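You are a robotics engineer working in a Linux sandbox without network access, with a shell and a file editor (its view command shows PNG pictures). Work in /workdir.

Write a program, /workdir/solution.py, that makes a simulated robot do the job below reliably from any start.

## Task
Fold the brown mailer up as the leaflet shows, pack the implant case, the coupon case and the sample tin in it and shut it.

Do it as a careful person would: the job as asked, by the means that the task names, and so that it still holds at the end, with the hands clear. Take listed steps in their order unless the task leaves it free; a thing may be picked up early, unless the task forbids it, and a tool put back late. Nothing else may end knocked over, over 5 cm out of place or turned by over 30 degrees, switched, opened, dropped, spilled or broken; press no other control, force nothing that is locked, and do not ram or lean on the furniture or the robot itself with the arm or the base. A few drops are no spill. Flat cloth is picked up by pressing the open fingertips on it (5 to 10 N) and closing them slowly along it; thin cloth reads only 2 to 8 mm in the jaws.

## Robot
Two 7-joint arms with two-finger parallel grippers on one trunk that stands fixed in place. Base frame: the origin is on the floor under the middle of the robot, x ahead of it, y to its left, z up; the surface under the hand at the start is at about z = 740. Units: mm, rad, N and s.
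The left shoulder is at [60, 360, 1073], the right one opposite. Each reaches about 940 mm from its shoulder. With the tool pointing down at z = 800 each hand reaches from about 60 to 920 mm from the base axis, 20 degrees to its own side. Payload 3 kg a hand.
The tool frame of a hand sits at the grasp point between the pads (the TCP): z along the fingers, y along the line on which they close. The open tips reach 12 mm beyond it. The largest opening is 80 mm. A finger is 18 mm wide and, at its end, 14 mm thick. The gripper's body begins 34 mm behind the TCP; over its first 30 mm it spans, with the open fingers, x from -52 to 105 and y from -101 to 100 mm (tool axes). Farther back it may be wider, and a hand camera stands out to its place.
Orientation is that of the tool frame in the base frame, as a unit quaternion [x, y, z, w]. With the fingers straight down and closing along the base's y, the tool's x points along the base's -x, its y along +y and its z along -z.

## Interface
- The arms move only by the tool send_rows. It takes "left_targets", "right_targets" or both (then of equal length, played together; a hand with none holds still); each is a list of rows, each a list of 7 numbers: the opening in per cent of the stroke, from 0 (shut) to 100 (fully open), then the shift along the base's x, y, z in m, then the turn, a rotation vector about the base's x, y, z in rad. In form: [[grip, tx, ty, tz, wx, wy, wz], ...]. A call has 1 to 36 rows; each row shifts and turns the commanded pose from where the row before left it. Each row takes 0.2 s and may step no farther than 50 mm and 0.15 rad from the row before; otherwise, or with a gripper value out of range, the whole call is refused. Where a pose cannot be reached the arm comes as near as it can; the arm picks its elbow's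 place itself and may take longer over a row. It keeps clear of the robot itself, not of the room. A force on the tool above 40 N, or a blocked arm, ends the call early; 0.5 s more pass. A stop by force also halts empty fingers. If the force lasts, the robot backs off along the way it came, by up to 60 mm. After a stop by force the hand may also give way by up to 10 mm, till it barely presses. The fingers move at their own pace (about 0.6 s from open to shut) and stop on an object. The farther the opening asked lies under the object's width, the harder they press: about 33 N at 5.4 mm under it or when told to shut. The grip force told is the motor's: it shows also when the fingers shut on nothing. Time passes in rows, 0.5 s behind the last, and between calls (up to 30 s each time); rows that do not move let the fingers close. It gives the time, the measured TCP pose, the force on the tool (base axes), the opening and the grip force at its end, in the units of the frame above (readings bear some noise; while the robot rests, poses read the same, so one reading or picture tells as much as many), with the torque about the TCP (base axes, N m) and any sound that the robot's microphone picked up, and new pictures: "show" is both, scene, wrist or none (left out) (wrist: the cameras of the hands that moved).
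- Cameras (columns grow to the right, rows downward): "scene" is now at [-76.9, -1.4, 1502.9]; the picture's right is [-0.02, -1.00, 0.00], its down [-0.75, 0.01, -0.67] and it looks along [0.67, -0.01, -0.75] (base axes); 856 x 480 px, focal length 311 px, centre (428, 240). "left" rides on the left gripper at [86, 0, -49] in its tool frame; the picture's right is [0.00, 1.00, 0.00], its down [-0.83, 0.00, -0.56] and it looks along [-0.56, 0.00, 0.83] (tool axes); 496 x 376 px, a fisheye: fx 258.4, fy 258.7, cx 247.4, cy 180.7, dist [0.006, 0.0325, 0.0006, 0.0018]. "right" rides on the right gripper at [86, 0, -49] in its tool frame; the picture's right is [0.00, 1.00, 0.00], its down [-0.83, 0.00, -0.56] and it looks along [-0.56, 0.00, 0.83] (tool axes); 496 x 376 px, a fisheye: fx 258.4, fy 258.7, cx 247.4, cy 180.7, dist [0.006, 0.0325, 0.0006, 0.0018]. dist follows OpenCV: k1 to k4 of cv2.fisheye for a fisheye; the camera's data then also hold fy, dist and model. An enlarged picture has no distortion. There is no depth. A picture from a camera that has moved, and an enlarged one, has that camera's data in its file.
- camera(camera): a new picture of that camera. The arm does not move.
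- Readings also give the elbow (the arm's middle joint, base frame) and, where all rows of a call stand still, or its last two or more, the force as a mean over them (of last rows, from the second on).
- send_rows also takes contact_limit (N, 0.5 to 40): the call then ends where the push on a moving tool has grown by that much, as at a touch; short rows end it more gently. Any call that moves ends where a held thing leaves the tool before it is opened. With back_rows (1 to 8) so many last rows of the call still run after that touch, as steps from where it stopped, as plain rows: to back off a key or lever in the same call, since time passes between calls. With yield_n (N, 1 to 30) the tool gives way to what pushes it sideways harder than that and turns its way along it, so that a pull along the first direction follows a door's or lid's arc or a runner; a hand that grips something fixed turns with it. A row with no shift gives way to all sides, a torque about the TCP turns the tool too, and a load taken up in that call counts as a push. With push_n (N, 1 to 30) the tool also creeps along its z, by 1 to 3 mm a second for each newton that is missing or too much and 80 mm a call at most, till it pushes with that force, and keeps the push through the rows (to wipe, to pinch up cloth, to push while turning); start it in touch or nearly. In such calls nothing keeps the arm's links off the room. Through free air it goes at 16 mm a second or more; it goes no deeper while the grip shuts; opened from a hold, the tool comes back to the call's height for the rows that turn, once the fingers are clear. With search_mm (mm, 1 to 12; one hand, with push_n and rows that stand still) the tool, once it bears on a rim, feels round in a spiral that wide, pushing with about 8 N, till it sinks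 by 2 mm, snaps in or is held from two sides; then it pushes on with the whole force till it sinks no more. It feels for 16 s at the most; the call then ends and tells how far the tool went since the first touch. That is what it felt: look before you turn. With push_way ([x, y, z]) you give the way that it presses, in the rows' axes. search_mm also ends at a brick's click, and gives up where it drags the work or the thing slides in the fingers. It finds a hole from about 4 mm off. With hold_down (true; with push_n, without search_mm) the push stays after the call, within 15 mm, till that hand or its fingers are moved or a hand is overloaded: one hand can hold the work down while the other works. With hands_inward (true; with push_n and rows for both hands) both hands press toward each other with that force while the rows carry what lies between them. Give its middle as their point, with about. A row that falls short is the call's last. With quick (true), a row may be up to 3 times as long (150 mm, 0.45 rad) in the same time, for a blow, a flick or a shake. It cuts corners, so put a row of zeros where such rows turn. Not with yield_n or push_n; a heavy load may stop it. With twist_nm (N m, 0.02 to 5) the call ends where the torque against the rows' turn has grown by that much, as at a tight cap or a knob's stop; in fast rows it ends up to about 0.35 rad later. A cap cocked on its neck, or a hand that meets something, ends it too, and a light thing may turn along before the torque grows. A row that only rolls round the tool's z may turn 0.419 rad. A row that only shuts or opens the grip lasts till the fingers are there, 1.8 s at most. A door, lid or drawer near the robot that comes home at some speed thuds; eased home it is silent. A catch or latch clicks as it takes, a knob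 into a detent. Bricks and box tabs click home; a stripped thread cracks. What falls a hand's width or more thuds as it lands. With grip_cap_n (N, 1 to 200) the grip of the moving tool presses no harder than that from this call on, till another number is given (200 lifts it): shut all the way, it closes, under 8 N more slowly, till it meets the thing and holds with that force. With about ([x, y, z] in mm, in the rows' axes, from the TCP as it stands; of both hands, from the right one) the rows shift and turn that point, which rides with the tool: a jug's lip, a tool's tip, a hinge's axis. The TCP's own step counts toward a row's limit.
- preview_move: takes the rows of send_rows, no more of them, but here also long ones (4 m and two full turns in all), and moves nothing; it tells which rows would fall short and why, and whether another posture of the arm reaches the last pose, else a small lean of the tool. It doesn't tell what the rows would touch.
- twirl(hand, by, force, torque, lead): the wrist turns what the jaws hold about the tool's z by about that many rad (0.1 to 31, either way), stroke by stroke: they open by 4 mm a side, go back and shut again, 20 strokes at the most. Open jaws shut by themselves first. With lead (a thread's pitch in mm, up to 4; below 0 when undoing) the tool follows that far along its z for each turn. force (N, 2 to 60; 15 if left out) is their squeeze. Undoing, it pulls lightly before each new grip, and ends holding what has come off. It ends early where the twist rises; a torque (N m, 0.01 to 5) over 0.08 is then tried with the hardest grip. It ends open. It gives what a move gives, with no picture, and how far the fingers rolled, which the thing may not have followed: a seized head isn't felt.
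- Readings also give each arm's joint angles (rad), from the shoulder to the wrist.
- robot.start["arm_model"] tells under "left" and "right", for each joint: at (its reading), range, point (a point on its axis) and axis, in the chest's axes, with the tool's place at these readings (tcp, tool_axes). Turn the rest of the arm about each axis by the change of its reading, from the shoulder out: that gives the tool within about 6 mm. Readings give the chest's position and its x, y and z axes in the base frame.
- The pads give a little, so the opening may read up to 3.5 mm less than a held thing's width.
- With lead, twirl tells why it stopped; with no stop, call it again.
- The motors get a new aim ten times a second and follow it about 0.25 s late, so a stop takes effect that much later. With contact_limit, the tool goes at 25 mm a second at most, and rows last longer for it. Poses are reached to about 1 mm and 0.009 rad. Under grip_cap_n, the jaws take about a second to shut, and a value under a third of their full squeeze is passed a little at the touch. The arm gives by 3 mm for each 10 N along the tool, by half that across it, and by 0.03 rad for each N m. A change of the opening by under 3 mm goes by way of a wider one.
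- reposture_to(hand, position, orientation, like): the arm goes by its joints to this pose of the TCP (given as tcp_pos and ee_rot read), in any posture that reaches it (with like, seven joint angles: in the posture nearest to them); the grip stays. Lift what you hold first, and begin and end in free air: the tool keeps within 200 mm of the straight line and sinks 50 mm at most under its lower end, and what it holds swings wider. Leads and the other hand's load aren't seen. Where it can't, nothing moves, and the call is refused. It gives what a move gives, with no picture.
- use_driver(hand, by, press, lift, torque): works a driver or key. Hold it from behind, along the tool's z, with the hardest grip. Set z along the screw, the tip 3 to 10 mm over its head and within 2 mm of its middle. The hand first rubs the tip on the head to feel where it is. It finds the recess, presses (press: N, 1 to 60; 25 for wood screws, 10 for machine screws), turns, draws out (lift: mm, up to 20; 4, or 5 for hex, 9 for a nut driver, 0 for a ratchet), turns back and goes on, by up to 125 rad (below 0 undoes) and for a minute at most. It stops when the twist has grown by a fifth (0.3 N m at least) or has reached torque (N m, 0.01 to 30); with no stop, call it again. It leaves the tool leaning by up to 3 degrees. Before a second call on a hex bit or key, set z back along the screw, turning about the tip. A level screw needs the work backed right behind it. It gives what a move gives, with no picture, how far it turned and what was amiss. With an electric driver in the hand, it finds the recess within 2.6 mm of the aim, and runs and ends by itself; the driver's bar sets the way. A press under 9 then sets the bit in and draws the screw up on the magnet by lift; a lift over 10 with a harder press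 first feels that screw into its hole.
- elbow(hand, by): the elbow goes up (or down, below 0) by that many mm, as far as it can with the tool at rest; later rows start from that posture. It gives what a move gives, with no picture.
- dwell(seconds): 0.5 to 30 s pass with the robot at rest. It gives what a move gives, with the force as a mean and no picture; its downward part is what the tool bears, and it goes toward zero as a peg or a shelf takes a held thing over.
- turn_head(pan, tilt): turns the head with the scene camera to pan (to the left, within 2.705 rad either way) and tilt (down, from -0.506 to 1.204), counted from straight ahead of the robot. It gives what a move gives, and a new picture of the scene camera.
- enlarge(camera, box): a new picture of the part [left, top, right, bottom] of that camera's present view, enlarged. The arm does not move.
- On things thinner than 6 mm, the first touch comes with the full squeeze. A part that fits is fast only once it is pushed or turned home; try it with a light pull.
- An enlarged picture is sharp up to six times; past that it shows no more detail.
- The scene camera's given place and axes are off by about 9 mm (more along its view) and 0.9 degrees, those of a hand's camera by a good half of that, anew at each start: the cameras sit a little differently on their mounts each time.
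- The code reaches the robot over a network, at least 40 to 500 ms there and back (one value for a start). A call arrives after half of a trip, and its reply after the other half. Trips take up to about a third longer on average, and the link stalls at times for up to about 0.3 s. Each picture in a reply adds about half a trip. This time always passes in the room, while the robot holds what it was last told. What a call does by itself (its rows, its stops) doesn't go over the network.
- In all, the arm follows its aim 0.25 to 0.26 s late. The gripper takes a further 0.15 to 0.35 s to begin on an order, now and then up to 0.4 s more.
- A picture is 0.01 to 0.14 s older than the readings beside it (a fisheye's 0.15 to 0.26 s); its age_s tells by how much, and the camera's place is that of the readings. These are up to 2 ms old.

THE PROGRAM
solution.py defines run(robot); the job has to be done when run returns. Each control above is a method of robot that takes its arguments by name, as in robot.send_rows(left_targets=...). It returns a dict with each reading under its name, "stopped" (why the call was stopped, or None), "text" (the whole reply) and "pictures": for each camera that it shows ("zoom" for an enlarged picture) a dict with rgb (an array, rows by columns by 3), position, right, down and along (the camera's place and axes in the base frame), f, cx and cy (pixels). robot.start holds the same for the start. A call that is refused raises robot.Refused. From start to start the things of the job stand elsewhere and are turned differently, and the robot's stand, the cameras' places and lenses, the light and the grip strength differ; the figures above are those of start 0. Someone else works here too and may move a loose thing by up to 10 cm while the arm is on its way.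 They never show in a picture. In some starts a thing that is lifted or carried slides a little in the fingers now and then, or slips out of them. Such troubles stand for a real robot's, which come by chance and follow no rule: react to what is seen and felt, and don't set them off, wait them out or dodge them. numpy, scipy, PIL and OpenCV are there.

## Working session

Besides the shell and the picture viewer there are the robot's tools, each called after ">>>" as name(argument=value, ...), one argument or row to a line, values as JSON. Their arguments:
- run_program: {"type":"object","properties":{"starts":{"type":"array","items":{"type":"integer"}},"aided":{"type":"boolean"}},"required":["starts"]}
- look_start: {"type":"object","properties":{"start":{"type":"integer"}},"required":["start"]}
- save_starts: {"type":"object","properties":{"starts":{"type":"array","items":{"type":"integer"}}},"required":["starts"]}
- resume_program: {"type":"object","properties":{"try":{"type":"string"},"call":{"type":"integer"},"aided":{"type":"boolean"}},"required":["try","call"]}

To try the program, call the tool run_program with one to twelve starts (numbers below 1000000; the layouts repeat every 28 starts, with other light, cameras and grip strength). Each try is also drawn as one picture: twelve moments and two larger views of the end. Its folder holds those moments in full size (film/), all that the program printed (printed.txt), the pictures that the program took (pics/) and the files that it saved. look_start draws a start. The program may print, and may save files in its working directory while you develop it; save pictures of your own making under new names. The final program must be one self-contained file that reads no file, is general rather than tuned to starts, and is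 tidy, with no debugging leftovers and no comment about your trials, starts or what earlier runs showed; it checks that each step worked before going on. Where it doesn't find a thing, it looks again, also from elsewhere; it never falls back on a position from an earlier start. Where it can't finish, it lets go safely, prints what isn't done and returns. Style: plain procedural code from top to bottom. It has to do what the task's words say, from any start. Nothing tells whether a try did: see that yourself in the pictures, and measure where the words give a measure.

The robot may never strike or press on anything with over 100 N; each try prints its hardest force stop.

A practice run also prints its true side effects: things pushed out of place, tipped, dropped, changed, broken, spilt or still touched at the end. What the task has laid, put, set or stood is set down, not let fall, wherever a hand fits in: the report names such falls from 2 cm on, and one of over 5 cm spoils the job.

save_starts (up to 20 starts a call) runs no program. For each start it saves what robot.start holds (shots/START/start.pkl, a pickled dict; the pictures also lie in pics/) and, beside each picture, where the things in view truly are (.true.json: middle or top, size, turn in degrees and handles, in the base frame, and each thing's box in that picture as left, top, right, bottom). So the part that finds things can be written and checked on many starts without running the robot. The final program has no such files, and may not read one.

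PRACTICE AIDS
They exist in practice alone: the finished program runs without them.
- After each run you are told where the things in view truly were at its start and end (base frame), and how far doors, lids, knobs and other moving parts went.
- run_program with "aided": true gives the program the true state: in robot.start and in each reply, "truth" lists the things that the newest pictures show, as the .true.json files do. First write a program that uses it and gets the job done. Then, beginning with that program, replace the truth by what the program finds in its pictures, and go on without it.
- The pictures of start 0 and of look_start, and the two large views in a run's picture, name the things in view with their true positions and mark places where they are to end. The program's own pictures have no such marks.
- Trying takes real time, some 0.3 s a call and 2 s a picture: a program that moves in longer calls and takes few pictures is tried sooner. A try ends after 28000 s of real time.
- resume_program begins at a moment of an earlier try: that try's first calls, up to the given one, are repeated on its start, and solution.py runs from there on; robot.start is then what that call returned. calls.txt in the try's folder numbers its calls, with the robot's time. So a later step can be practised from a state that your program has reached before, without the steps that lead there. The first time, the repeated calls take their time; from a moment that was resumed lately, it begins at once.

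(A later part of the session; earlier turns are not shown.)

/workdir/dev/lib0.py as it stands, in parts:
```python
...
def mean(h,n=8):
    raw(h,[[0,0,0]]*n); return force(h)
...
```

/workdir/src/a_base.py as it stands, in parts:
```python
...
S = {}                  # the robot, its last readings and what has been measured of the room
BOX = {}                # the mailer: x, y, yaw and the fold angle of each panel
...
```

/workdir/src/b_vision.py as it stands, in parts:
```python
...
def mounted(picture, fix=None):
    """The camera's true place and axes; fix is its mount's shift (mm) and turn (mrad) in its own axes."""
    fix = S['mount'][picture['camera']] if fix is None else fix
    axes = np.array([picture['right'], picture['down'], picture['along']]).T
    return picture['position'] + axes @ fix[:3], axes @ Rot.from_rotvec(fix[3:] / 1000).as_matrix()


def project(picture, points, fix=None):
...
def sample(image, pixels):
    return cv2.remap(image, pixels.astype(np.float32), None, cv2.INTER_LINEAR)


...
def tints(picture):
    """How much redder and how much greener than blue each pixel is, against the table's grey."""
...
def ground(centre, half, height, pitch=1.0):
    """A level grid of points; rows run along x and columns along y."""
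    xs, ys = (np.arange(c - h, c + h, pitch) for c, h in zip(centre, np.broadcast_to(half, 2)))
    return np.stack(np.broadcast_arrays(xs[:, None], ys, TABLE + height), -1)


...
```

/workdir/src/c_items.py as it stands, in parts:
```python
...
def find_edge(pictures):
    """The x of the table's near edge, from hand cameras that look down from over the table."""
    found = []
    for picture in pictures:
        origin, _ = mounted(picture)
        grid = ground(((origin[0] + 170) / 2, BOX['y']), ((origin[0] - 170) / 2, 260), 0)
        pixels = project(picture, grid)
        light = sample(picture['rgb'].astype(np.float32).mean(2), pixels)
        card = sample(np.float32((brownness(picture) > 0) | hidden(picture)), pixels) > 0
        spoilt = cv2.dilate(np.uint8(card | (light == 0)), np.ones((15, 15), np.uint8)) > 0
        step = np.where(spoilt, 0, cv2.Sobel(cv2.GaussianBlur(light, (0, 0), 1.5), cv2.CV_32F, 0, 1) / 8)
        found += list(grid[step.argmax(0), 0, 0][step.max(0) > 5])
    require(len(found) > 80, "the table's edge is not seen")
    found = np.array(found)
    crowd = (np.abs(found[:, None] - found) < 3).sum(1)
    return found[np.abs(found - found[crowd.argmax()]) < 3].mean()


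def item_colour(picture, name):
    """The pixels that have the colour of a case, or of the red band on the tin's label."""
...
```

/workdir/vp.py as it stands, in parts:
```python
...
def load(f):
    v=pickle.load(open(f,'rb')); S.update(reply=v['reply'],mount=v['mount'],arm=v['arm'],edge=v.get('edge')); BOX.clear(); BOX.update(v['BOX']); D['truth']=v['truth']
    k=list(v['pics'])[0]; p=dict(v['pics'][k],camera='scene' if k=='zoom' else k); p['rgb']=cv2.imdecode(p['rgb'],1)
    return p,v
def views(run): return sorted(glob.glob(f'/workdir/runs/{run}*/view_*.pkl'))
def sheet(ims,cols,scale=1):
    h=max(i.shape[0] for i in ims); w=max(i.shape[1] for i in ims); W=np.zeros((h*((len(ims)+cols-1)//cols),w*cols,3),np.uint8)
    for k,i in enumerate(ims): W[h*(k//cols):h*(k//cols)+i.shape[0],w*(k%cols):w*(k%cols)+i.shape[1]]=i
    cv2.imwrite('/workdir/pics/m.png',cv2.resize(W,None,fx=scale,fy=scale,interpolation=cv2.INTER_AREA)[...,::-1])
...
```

View /workdir/pics/m.png

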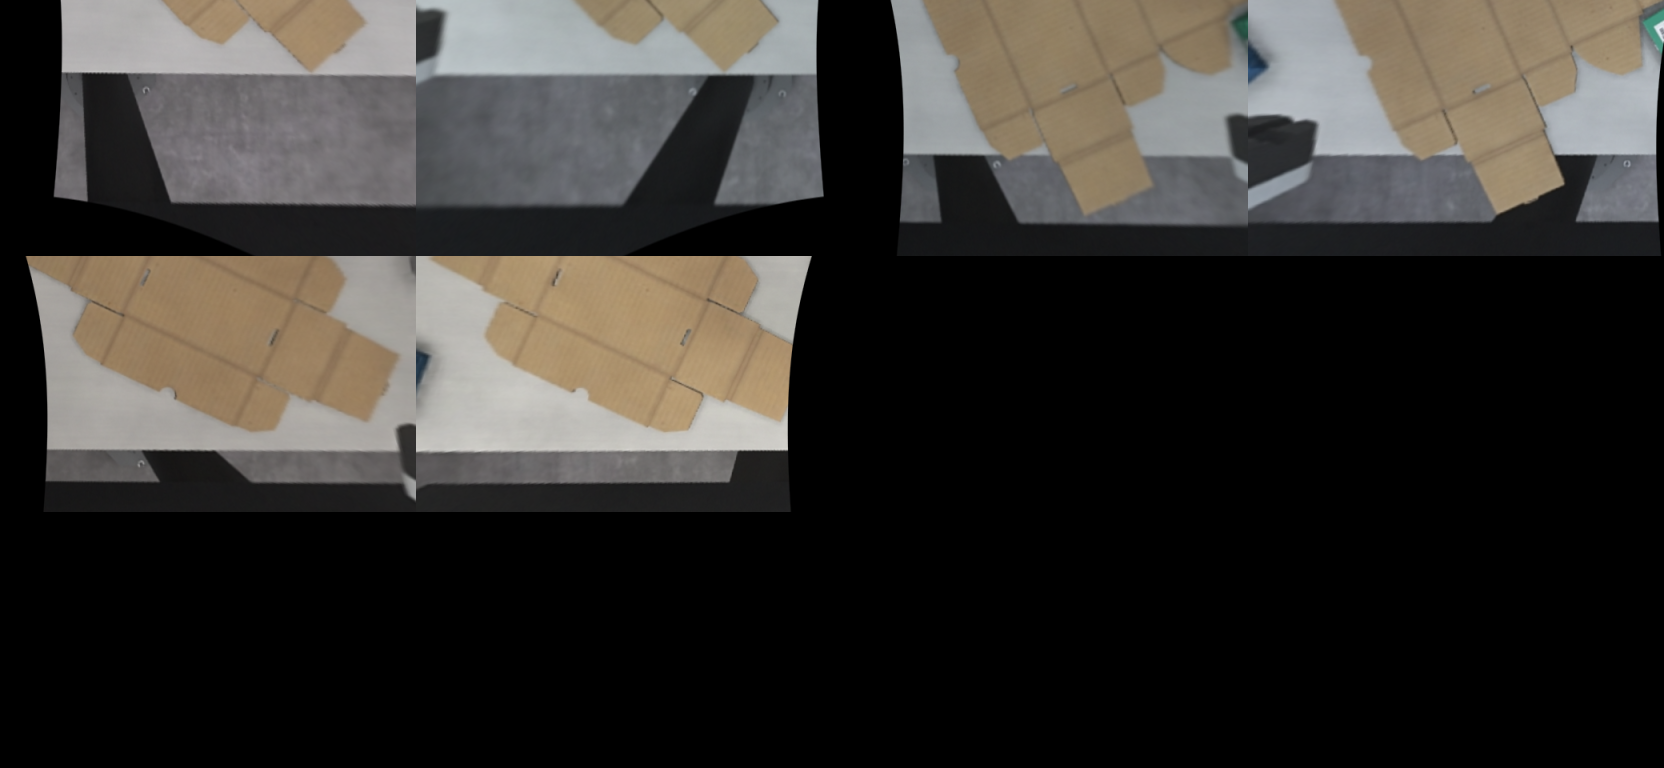

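```bash
cd /workdir; python3 - <<'E'
s=open('src/c_items.py').read()
s=s.replace("""        step = np.where(spoilt, 0, cv2.Sobel(cv2.GaussianBlur(light, (0, 0), 1.5), cv2.CV_32F, 0, 1) / 8)
        found += list(grid[step.argmax(0), 0, 0][step.max(0) > 5])
""","""        light = cv2.GaussianBlur(light / np.percentile(light[~spoilt], 90), (0, 0), 1.5)
        ahead = np.roll(light, -5, axis=0)
        step = np.where(spoilt | (ahead < 0.8), 0, cv2.Sobel(light, cv2.CV_32F, 0, 1) / 8)
        found += list(grid[step.argmax(0), 0, 0][step.max(0) > 0.025])
""")
open('src/c_items.py','w').write(s)
E
python3 - <<'E'
from vp import *
ims=[]; rows=[]
for run,(a,b) in (('087_start0',(234.1,234.5)),('087_start8',(209,211.7)),('087_start9',(206,206))):
    fs=views(run); p,v=load(fs[5]); mount=v['mount']; box=dict(BOX)
    for f in (fs[1],fs[3],fs[0]):
        p,v=load(f); S['mount']=mount; BOX.update(box); o=mounted(p)[0]
        g=ground((190,0),(50,20),0); l=cv2.GaussianBlur(sample(p['rgb'].astype('f4').mean(2),project(p,g)),(0,0),1.5).mean(1); d=np.gradient(l); d[g[:,0,0]>238]=0; x=g[d.argmax(),0,0]
        print(run,p['camera'],o,x, find_edge([p]) if p['camera']!='scene' else ''); k=(x-o[0])/(o[2]-740); rows.append([1,k,o[0]+k*o[2]])
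rows=np.array(rows); print('plate',np.linalg.lstsq(rows[:,:2],rows[:,2],rcond=None)[:2])
for run in ('087_start0','087_start8','087_start9'):
    fs=views(run); p,v=load(fs[5]); row=[]
    for n in ('coupon case','sample tin'):
        t=[t for t in v['truth'] if t['name']==n][0]; g=ground(t['centre'][:2],50,18,0.4); px=project(p,g); r,gr=tints(p)
        row.append(sample(p['rgb'],px)); m=sample(np.float32(item_colour(p,n)),px); row.append(np.uint8(np.dstack([m]*3)*255))
        print(n,np.round(np.percentile(sample(r,px),[1,10,99,99.8]),2).tolist(),np.round(np.percentile(sample(r-gr,px),[1,10,99,99.8]),2).tolist())
    ims+= [np.hstack(row)]
sheet(ims,1,0.8)
E
```

```text
087_start0 left [ 587.5  115.1 1039.5] 236.0 396.9076923076923
087_start0 right [ 578.  -282.7 1037.4] 233.0 395.9219512195122
087_start0 scene [ -79.7   -4.7 1499.7] 165.0 
087_start8 left [ 460.3  144.1 1044.5] 210.0 295.63313609467457
087_start8 right [ 457.9 -244.9 1045.9] 212.0 295.8404255319149
087_start8 scene [ -91.1   -5.7 1496.7] 163.0 
087_start9 left [ 418.   348.4 1034.5] 206.0 246.4734042553192
087_start9 right [ 417.2  -30.3 1030.1] 224.0 245.58679706601467
087_start9 scene [ -80.   -12.  1505.6] 235.0 
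plate (array([196.9, 713.8]), array([3966.9]))
coupon case [-0.62, -0.57, 0.01, 0.01] [-0.83, -0.77, 0.0, 0.0]
sample tin [-0.04, -0.02, 0.32, 0.55] [-0.01, -0.0, 0.3, 0.55]
coupon case [-0.65, -0.57, 0.41, 0.42] [-0.86, -0.77, 0.17, 0.17]
sample tin [-0.05, -0.03, 0.25, 0.49] [-0.01, -0.01, 0.26, 0.5]
coupon case [-0.63, -0.53, 0.01, 0.01] [-0.83, -0.73, 0.01, 0.01]
sample tin [-0.05, -0.03, 0.23, 0.45] [-0.01, -0.01, 0.24, 0.47]
```

View /workdir/pics/m.png

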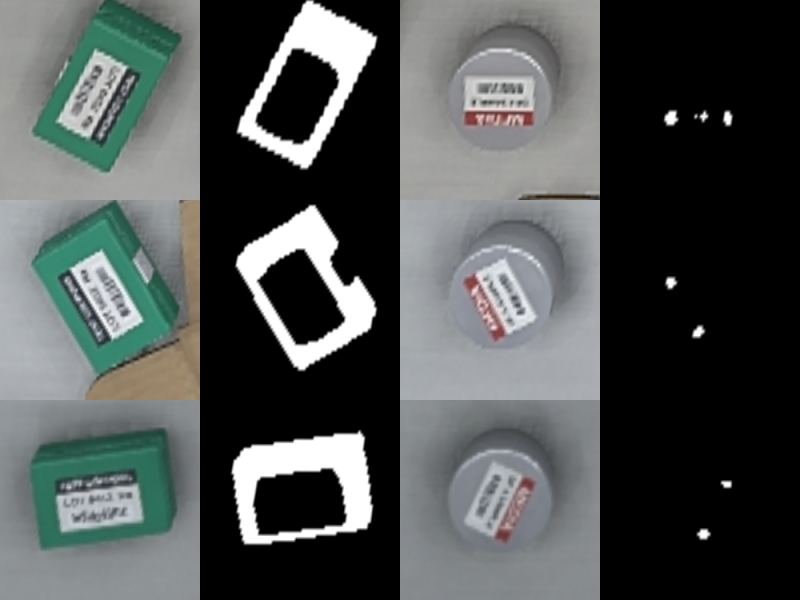

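```bash
cd /workdir; ls; wc -l src/* dev/*; cat src/a_base.py
```

```text
dev
last.sh
mk.sh
mont.py
pics
rect.py
runs
shots
show.py
solution.py
src
start0
vp.py
   388 src/a_base.py
   279 src/b_vision.py
   103 src/c_items.py
    63 src/hook.py
    19 src/t1.py
    66 dev/arm.py
    29 dev/card.py
    19 dev/e1.py
    26 dev/e10.py
    24 dev/e11.py
    12 dev/e12.py
    21 dev/e13.py
    21 dev/e14.py
    13 dev/e15.py
    16 dev/e16.py
    13 dev/e17.py
    17 dev/e18.py
     9 dev/e19.py
    30 dev/e2.py
    21 dev/e20.py
    11 dev/e21.py
    16 dev/e22.py
    20 dev/e23.py
    20 dev/e24.py
     5 dev/e25.py
     5 dev/e26.py
     6 dev/e27.py
    17 dev/e28.py
     3 dev/e29.py
    23 dev/e3.py
     3 dev/e30.py
     3 dev/e31.py
    10 dev/e32.py
    13 dev/e33.py
     5 dev/e34.py
    16 dev/e35.py
    10 dev/e36.py
     5 dev/e37.py
     6 dev/e38.py
     7 dev/e39.py
    15 dev/e4.py
     6 dev/e40.py
     9 dev/e41.py
     4 dev/e42.py
     8 dev/e43.py
     6 dev/e44.py
     7 dev/e45.py
     9 dev/e46.py
    12 dev/e47.py
    16 dev/e48.py
     9 dev/e49.py
    13 dev/e5.py
    16 dev/e50.py
    10 dev/e51.py
    14 dev/e52.py
    14 dev/e6.py
    15 dev/e7.py
    24 dev/e8.py
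     5 dev/e9.py
    12 dev/edge.py
    47 dev/geo.py
    21 dev/handview.py
   133 dev/lib0.py
    66 dev/lib1.py
    13 dev/rectall.py
   235 dev/steps.py
   128 dev/steps2.py
   184 dev/steps3.py
   114 dev/steps4.py
    12 dev/t_arm.py
  2570 total
"""Fold the brown mailer, pack the two cases and the tin in it, and shut it.

Lengths are in mm and angles in degrees. The box frame stands on the table under the middle of
the mailer's base: u to the right, v toward the lid, z up. A fold angle is 0 where the card is flat.
A pose of a hand is (position, rotation, opening in mm or None, longest step per row).
"""
import re

import cv2
import numpy as np
from scipy.optimize import least_squares
from scipy.spatial.transform import Rotation as Rot

TABLE = 740.0           # height of the table top
PLATE = 168.0           # front edge of the plate that the arms stand on
TIP = 12.3              # from the TCP to the fingertips
TRAVEL = 240.0          # height over the table at which a hand changes its posture
SIDE = {'left': -1, 'right': 1}
OTHER = {'left': 'right', 'right': 'left'}
DOWN = Rot.from_quat([0, 1, 0, 0])
ITEMS = {'implant case': (82, 54, 18), 'coupon case': (66, 44, 17), 'sample tin': (52, 52, 18)}

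S = {}                  # the robot, its last readings and what has been measured of the room
BOX = {}                # the mailer: x, y, yaw and the fold angle of each panel


class Trouble(Exception):
    """A step did not come out as it should."""


def require(condition, complaint):
    if not condition:
        raise Trouble(complaint)


def vec(*values):
    return np.array(values, float)


def cos(angle):
    return np.cos(np.radians(angle))


def sin(angle):
    return np.sin(np.radians(angle))


def spin(axis, angle):
    return Rot.from_euler(axis, angle, degrees=True)


def rodrigues(axis, radians):
    x, y, z = axis
    cross = np.array([[0, -z, y], [z, 0, -x], [-y, x, 0]])
    return np.eye(3) + np.sin(radians) * cross + (1 - np.cos(radians)) * cross @ cross


# ---------------------------------------------------------------- the mailer's shape

def rectangle(u0, u1, v0, v1):
    return [(u0, v0), (u1, v0), (u1, v1), (u0, v1)]


def cut_panels():
    """Each panel of the flat blank: its parent, a point and the axis of its crease, its outline."""
    tuck = [(76.7, 220), (76.7, 262), (74, 272), (67, 279.3), (57, 282)]
    ear = [(90, 54), (137.4, 54), (137.4, 103), (113, 117), (90, 118)]
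    wing = [(82, 122), (100, 125), (116, 133), (131, 146), (142.3, 163), (142.3, 192), (82, 212.5)]
    inner = [(169.3, -48.3), (236, -45.5), (236, 45.5), (169.3, 48.3)]
    panels = {'base': (None, None, None, rectangle(-93.5, 93.5, -51.5, 51.5)),
              'front': ('base', (0, -51.5), (-1, 0), rectangle(-90, 90, -120.5, -51.5)),
              'back': ('base', (0, 51.5), (1, 0), rectangle(-90, 90, 51.5, 120.5)),
              'lid': ('back', (0, 120.5), (1, 0), rectangle(-82, 82, 120.5, 220)),
              'tuck': ('lid', (0, 220), (1, 0), tuck + [(-u, v) for u, v in tuck[::-1]])}
    for side, s in SIDE.items():
        for name, parent, crease, outline in (
                ('front ear', 'front', 90, [(u, -v) for u, v in ear]),
                ('back ear', 'back', 90, ear),
                ('wing', 'lid', 82, wing),
                ('wall', 'base', 93.5, rectangle(93.5, 162.5, -52.5, 52.5)),
                ('strip', side + ' wall', 162.5, rectangle(162.5, 169.3, -50, 50)),
                ('inner wall', side + ' strip', 169.3, inner)):
            panels[f'{side} {name}'] = parent, (s * crease, 0), (0, -s), [(s * u, v) for u, v in outline]
    return panels


PANELS = cut_panels()
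FOLDS = list(PANELS)[1:]


def frames(angles):
    """For each panel, the rotation and shift that take it from the flat blank to its folded place."""
    out = {'base': (np.eye(3), np.zeros(3))}
    for name in FOLDS:
        parent, point, axis, _ = PANELS[name]
        fold, point = rodrigues((*axis, 0), np.radians(angles.get(name, 0))), vec(*point, 1.5)
        rotation, shift = out[parent]
        out[name] = rotation @ fold, shift + rotation @ (point - fold @ point)
    return out


def on_panel(name, u, v, angles, depth=1.5):
    """Where a point of the flat blank lies in the box frame; depth 0 is the card's outer face."""
    rotation, shift = frames(angles)[name]
    return rotation @ vec(u, v, depth) + shift


def heading():
    return spin('z', BOX['yaw'])


def world(u, v, z):
    return vec(BOX['x'], BOX['y'], TABLE) + heading().apply([u, v, z])


def in_box(point):
    return heading().inv().apply(point - world(0, 0, 0))


# ---------------------------------------------------------------- the arms' postures

def read_arm_models(start):
    chest, origin = np.array(start['chest axes']).T, vec(*start['chest position'])
    S['arm'] = {}
    for hand in SIDE:
        model = start['arm_model'][hand]
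        axes = np.array(model['axis']) @ chest.T
        S['arm'][hand] = {'at': vec(*model['at']), 'range': np.array(model['range']),
                          'points': np.array(model['point']) @ chest.T + origin,
                          'axes': axes / np.linalg.norm(axes, axis=1)[:, None],
                          'tcp': chest @ model['tcp'] + origin,
                          'tool': chest @ np.array(model['tool_axes']).T}


def forward(hand, joints):
    """The joints' points and axes and the tool's place and axes at these joint angles."""
    arm = S['arm'][hand]
    rotation, shift, points, axes = np.eye(3), np.zeros(3), [], []
    for point, axis, change in zip(arm['points'], arm['axes'], joints - arm['at']):
        points.append(rotation @ point + shift)
        axes.append(rotation @ axis)
        turn = rodrigues(axis, change)
        rotation, shift = rotation @ turn, shift + rotation @ (point - turn @ point)
    return np.array(points), np.array(axes), rotation @ arm['tcp'] + shift, rotation @ arm['tool']


def inverse(hand, position, rotation, joints, swivel):
    """Joint angles for a pose with the elbow swung outward by swivel, or None."""
    low, high = S['arm'][hand]['range'].T
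    for _ in range(40):
        points, axes, tcp, tool_axes = forward(hand, joints)
        line = (points[4] - points[0]) / np.linalg.norm(points[4] - points[0])
        level = np.cross([0, 0, 1], line) / np.hypot(*line[:2])
        elbow = points[3] - points[0]
        out, up = -SIDE[hand] * level, np.cross(line, level)
        a, b = elbow @ out, elbow @ up
        swing = np.cross(axes[:3], elbow) @ (b * out - a * up) / (a * a + b * b)
        error = np.r_[(position - tcp) / 300, Rot.from_matrix(rotation.as_matrix() @ tool_axes.T).as_rotvec(),
                      np.radians(swivel) - np.arctan2(a, b)]
        if np.abs(error).max() < 2e-3:
            return joints
        jacobian = np.vstack([np.cross(axes, tcp - points).T / 300, axes.T, np.r_[swing, 0, 0, 0, 0]])
        change = jacobian.T @ np.linalg.solve(jacobian @ jacobian.T + 1e-3 * np.eye(7), error)
        joints = np.clip(joints + change / max(1, 2 * np.abs(change).max()), low, high)
    return None


def arm_balls(hand, joints):
    """Balls (x, y, z, radius) that fill the arm from the shoulder to the gripper."""
    points, _, tcp, tool_axes = forward(hand, joints)
    back = -tool_axes[:, 2]
    links = [(points[1], points[3], 65), (points[3], points[4], 62), (points[4], tcp + 207 * back, 58),
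             (tcp + 250 * back, tcp + 130 * back, 52)]
    return np.array([[*point, radius] for a, b, radius in links for point in np.linspace(a, b, 8)])


def postures(hand, position, rotation):
    """Postures that reach a pose; first those far from the joints' ends and from the other arm."""
    low, high = S['arm'][hand]['range'].T
    others = arm_balls(OTHER[hand], vec(*reading(OTHER[hand], 'joint angles')))
    found = []
    for swivel in range(0, 60, 10):
        for roll in (-2.4, -0.8, 0.8):
            q = inverse(hand, position, rotation, vec(0.2, 0.3, 0.2, 2.0, 0, 1.0, roll), swivel)
            if q is None or any(np.abs(q - known).max() < 0.1 for _, known in found):
                continue
            balls = arm_balls(hand, q)[:, None]
            room = (np.linalg.norm(balls[..., :3] - others[:, :3], axis=2) - balls[..., 3] - others[:, 3]).min()
            cramp = np.maximum(0, 0.6 - np.minimum(q - low, high - q))
            cost = (((swivel - 25) / 60) ** 2 + 4 * cramp @ cramp + 0.05 * (q[0] ** 2 + q[2] ** 2 + q[4] ** 2)
                    + 2 * max(0, 0.3 - q[5]) + max(0, 40 - room) / 40)
            found.append((cost, q))
    return [q for _, q in sorted(found, key=lambda entry: entry[0])]


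# ---------------------------------------------------------------- moving the hands

def call(control, **arguments):
    reply = getattr(S['robot'], control)(**arguments)
    if 'left_tcp_pos' in reply:
        S['reply'] = reply
    return reply


def reading(hand, name):
    return S['reply'][f'{hand}_{name}']


def measured(hand):
    return vec(*reading(hand, 'tcp_pos')), Rot.from_quat(reading(hand, 'ee_rot'))


def force(hand):
    return heading().inv().apply(reading(hand, 'contact_force'))


def width(hand):
    return reading(hand, 'grip_width')


def tip_height(hand):
    position, rotation = measured(hand)
    return position[2] + rotation.apply([0, 0, TIP])[2] - TABLE


def take_aim_from_readings(hand):
    """The commanded pose is the measured one less what the arm gives under its load."""
    position, rotation = measured(hand)
    load, axis = vec(*reading(hand, 'contact_force')), rotation.apply([0, 0, 1])
    if np.linalg.norm(load) >= 2:
        position = position - 0.15 * (load + axis * (load @ axis))
    S['aim'][hand] = position, rotation


def pose(position, rotation, opening=None):
    return position, rotation, opening, 45


def here(hand, opening=None):
    return pose(*S['aim'][hand], opening)


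def paced(step, *poses):
    return [(*p[:3], step) for p in poses]


def opened(p, opening):
    return p[0], p[1], opening, p[3]


def shifted(p, u=0, v=0, z=0):
    return (p[0] + heading().apply([u, v, z]), *p[1:])


def drawn_back(p, distance):
    return (p[0] - p[1].apply([0, 0, distance]), *p[1:])


def swung(p, point, axis, angle):
    """The pose turned about an axis through a point, both in the box frame."""
    turn, centre = Rot.from_rotvec(np.radians(angle) * heading().apply(axis)), world(*point)
    return (centre + turn.apply(p[0] - centre), turn * p[1], *p[2:])


def tool(camera=-90, lean_u=0, lean_v=0):
    """Fingers down, the hand camera toward an azimuth of the box frame, the wrist leaning along u and v."""
    return heading() * spin('x', -lean_v) * spin('y', lean_u) * spin('z', camera - 180) * DOWN


def side_tool(hand, lean_out=0, lean_v=0):
    """Fingers down and closing along v, the camera on the hand's own side."""
    return tool(0 if hand == 'right' else 180, SIDE[hand] * lean_out, lean_v)


def tips_at(point, rotation, opening=None):
    """The pose that puts the middle between the fingertips at a point of the box frame."""
    return pose(world(*point) - rotation.apply([0, 0, TIP]), rotation, opening)


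def pad_at(point, rotation, toward, depth, opening=80):
    """The pose in which the finger on the side `toward` touches a point, depth from its tip."""
    side = np.sign(rotation.apply([0, 1, 0]) @ heading().apply([*toward, 0]))
    return pose(world(*point) - rotation.apply([0, side * opening / 2, TIP - depth]), rotation, opening)


def cut_into_rows(hand, poses):
    rows, (position, rotation) = [], S['aim'][hand]
    for goal, goal_rotation, opening, step in poses:
        turn = (goal_rotation * rotation.inv()).as_rotvec()
        count = max(1, int(np.ceil(max(np.linalg.norm(goal - position) / step, np.linalg.norm(turn) / 0.14))))
        for share in np.arange(1, count + 1) / count:
            rows.append((position + (goal - position) * share, Rot.from_rotvec(turn * share) * rotation, opening))
        position, rotation = goal, goal_rotation
    return rows


def play(paths, **options):
    """Take one hand or both through their poses. Returns the last reply."""
    paths = {hand: cut_into_rows(hand, poses) for hand, poses in paths.items()}
    total, done = max(map(len, paths.values())), 0
    while done < total:
        count, targets = min(36, total - done), {}
        for hand, path in paths.items():
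            rows = targets[hand + '_targets'] = []
            for index in range(done, done + count):
                position, rotation, opening = path[min(index, len(path) - 1)]
                if opening is not None:
                    S['opening'][hand] = float(np.clip(opening, 0, 80))
                last, last_rotation = S['aim'][hand]
                rows.append([S['opening'][hand] / 0.8, *((position - last) / 1000).tolist(),
                             *(rotation * last_rotation.inv()).as_rotvec().tolist()])
                S['aim'][hand] = position, rotation
        reply = call('send_rows', **targets, **options)
        for hand in paths:
            astray = np.linalg.norm(measured(hand)[0] - S['aim'][hand][0]) > 12
            if reply['stopped'] or 'push_n' in options or astray:
                take_aim_from_readings(hand)
        if reply['stopped'] and 'left the tool' in reply['text'] and not S['carrying']:
            row = re.search(r'stopped in row (\d+)', reply['text'])
            done += int(row.group(1)) if row else count
            continue
        if reply['stopped'] and 'contact_limit' in options:
            break
        require(not reply['stopped'], f"a move was stopped: {reply['stopped']}")
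        require('out of reach' not in reply['text'], 'a pose was out of reach')
        done += count
    return reply


def move(hand, poses, **options):
    return play({hand: poses}, **options)


def grip(hand, opening, rows=4):
    return move(hand, [here(hand, opening)] * rows)


def lifted(hand, height):
    """The path straight up to a height of the TCP over the table."""
    return paced(30, shifted(here(hand), z=max(0, TABLE + height - S['aim'][hand][0][2])))


def travel(hand, goal, opening=None):
    """Rise, go in a good posture to the place over a pose, and return the path down to it."""
    if S['aim'][hand][0][2] < TABLE + TRAVEL - 1:
        move(hand, lifted(hand, TRAVEL) + [opened(lifted(hand, TRAVEL)[0], opening)])
    position, rotation = vec(*goal[0][:2], max(goal[0][2], TABLE + TRAVEL)), goal[1]
    for like in [{'like': q.tolist()} for q in postures(hand, position, rotation)[:4]] + [{}]:
        try:
            call('reposture_to', hand=hand, position=position.tolist(), orientation=rotation.as_quat().tolist(), **like)
        except S['robot'].Refused:
            continue
        if np.linalg.norm(measured(hand)[0] - position) < 8:
            S['aim'][hand] = position, rotation
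            return paced(35, opened(goal, goal[2] if opening is None else opening))
        take_aim_from_readings(hand)
    raise Trouble(f'the {hand} hand found no way to its place')


def rest(hand):
    """Put a hand where it hides nothing on the table."""
    travel(hand, pose(vec(430, -SIDE[hand] * 400, TABLE + TRAVEL + 20), DOWN))


def push_down(hand, newtons, **options):
    for _ in range(4):
        move(hand, [here(hand)] * 5, push_n=newtons, push_way=[0, 0, -1], **options)
        if force(hand)[2] > 0.6 * newtons:
            return
    raise Trouble(f'the {hand} hand found nothing to press on')


def hold_down(hand, newtons, touching=False):
    if not touching:
        push_down(hand, 3)
    push_down(hand, newtons, hold_down=True)


def ease(hand, newtons=1):
    move(hand, [here(hand)] * 4, push_n=newtons, push_way=[0, 0, -1])


def let_go(hand, height=150):
    """End a press without dragging what lies under the fingers."""
    ease(hand)
    move(hand, [shifted(here(hand), z=z) for z in (1.5, 4.5, 12.5)] + lifted(hand, height))
```

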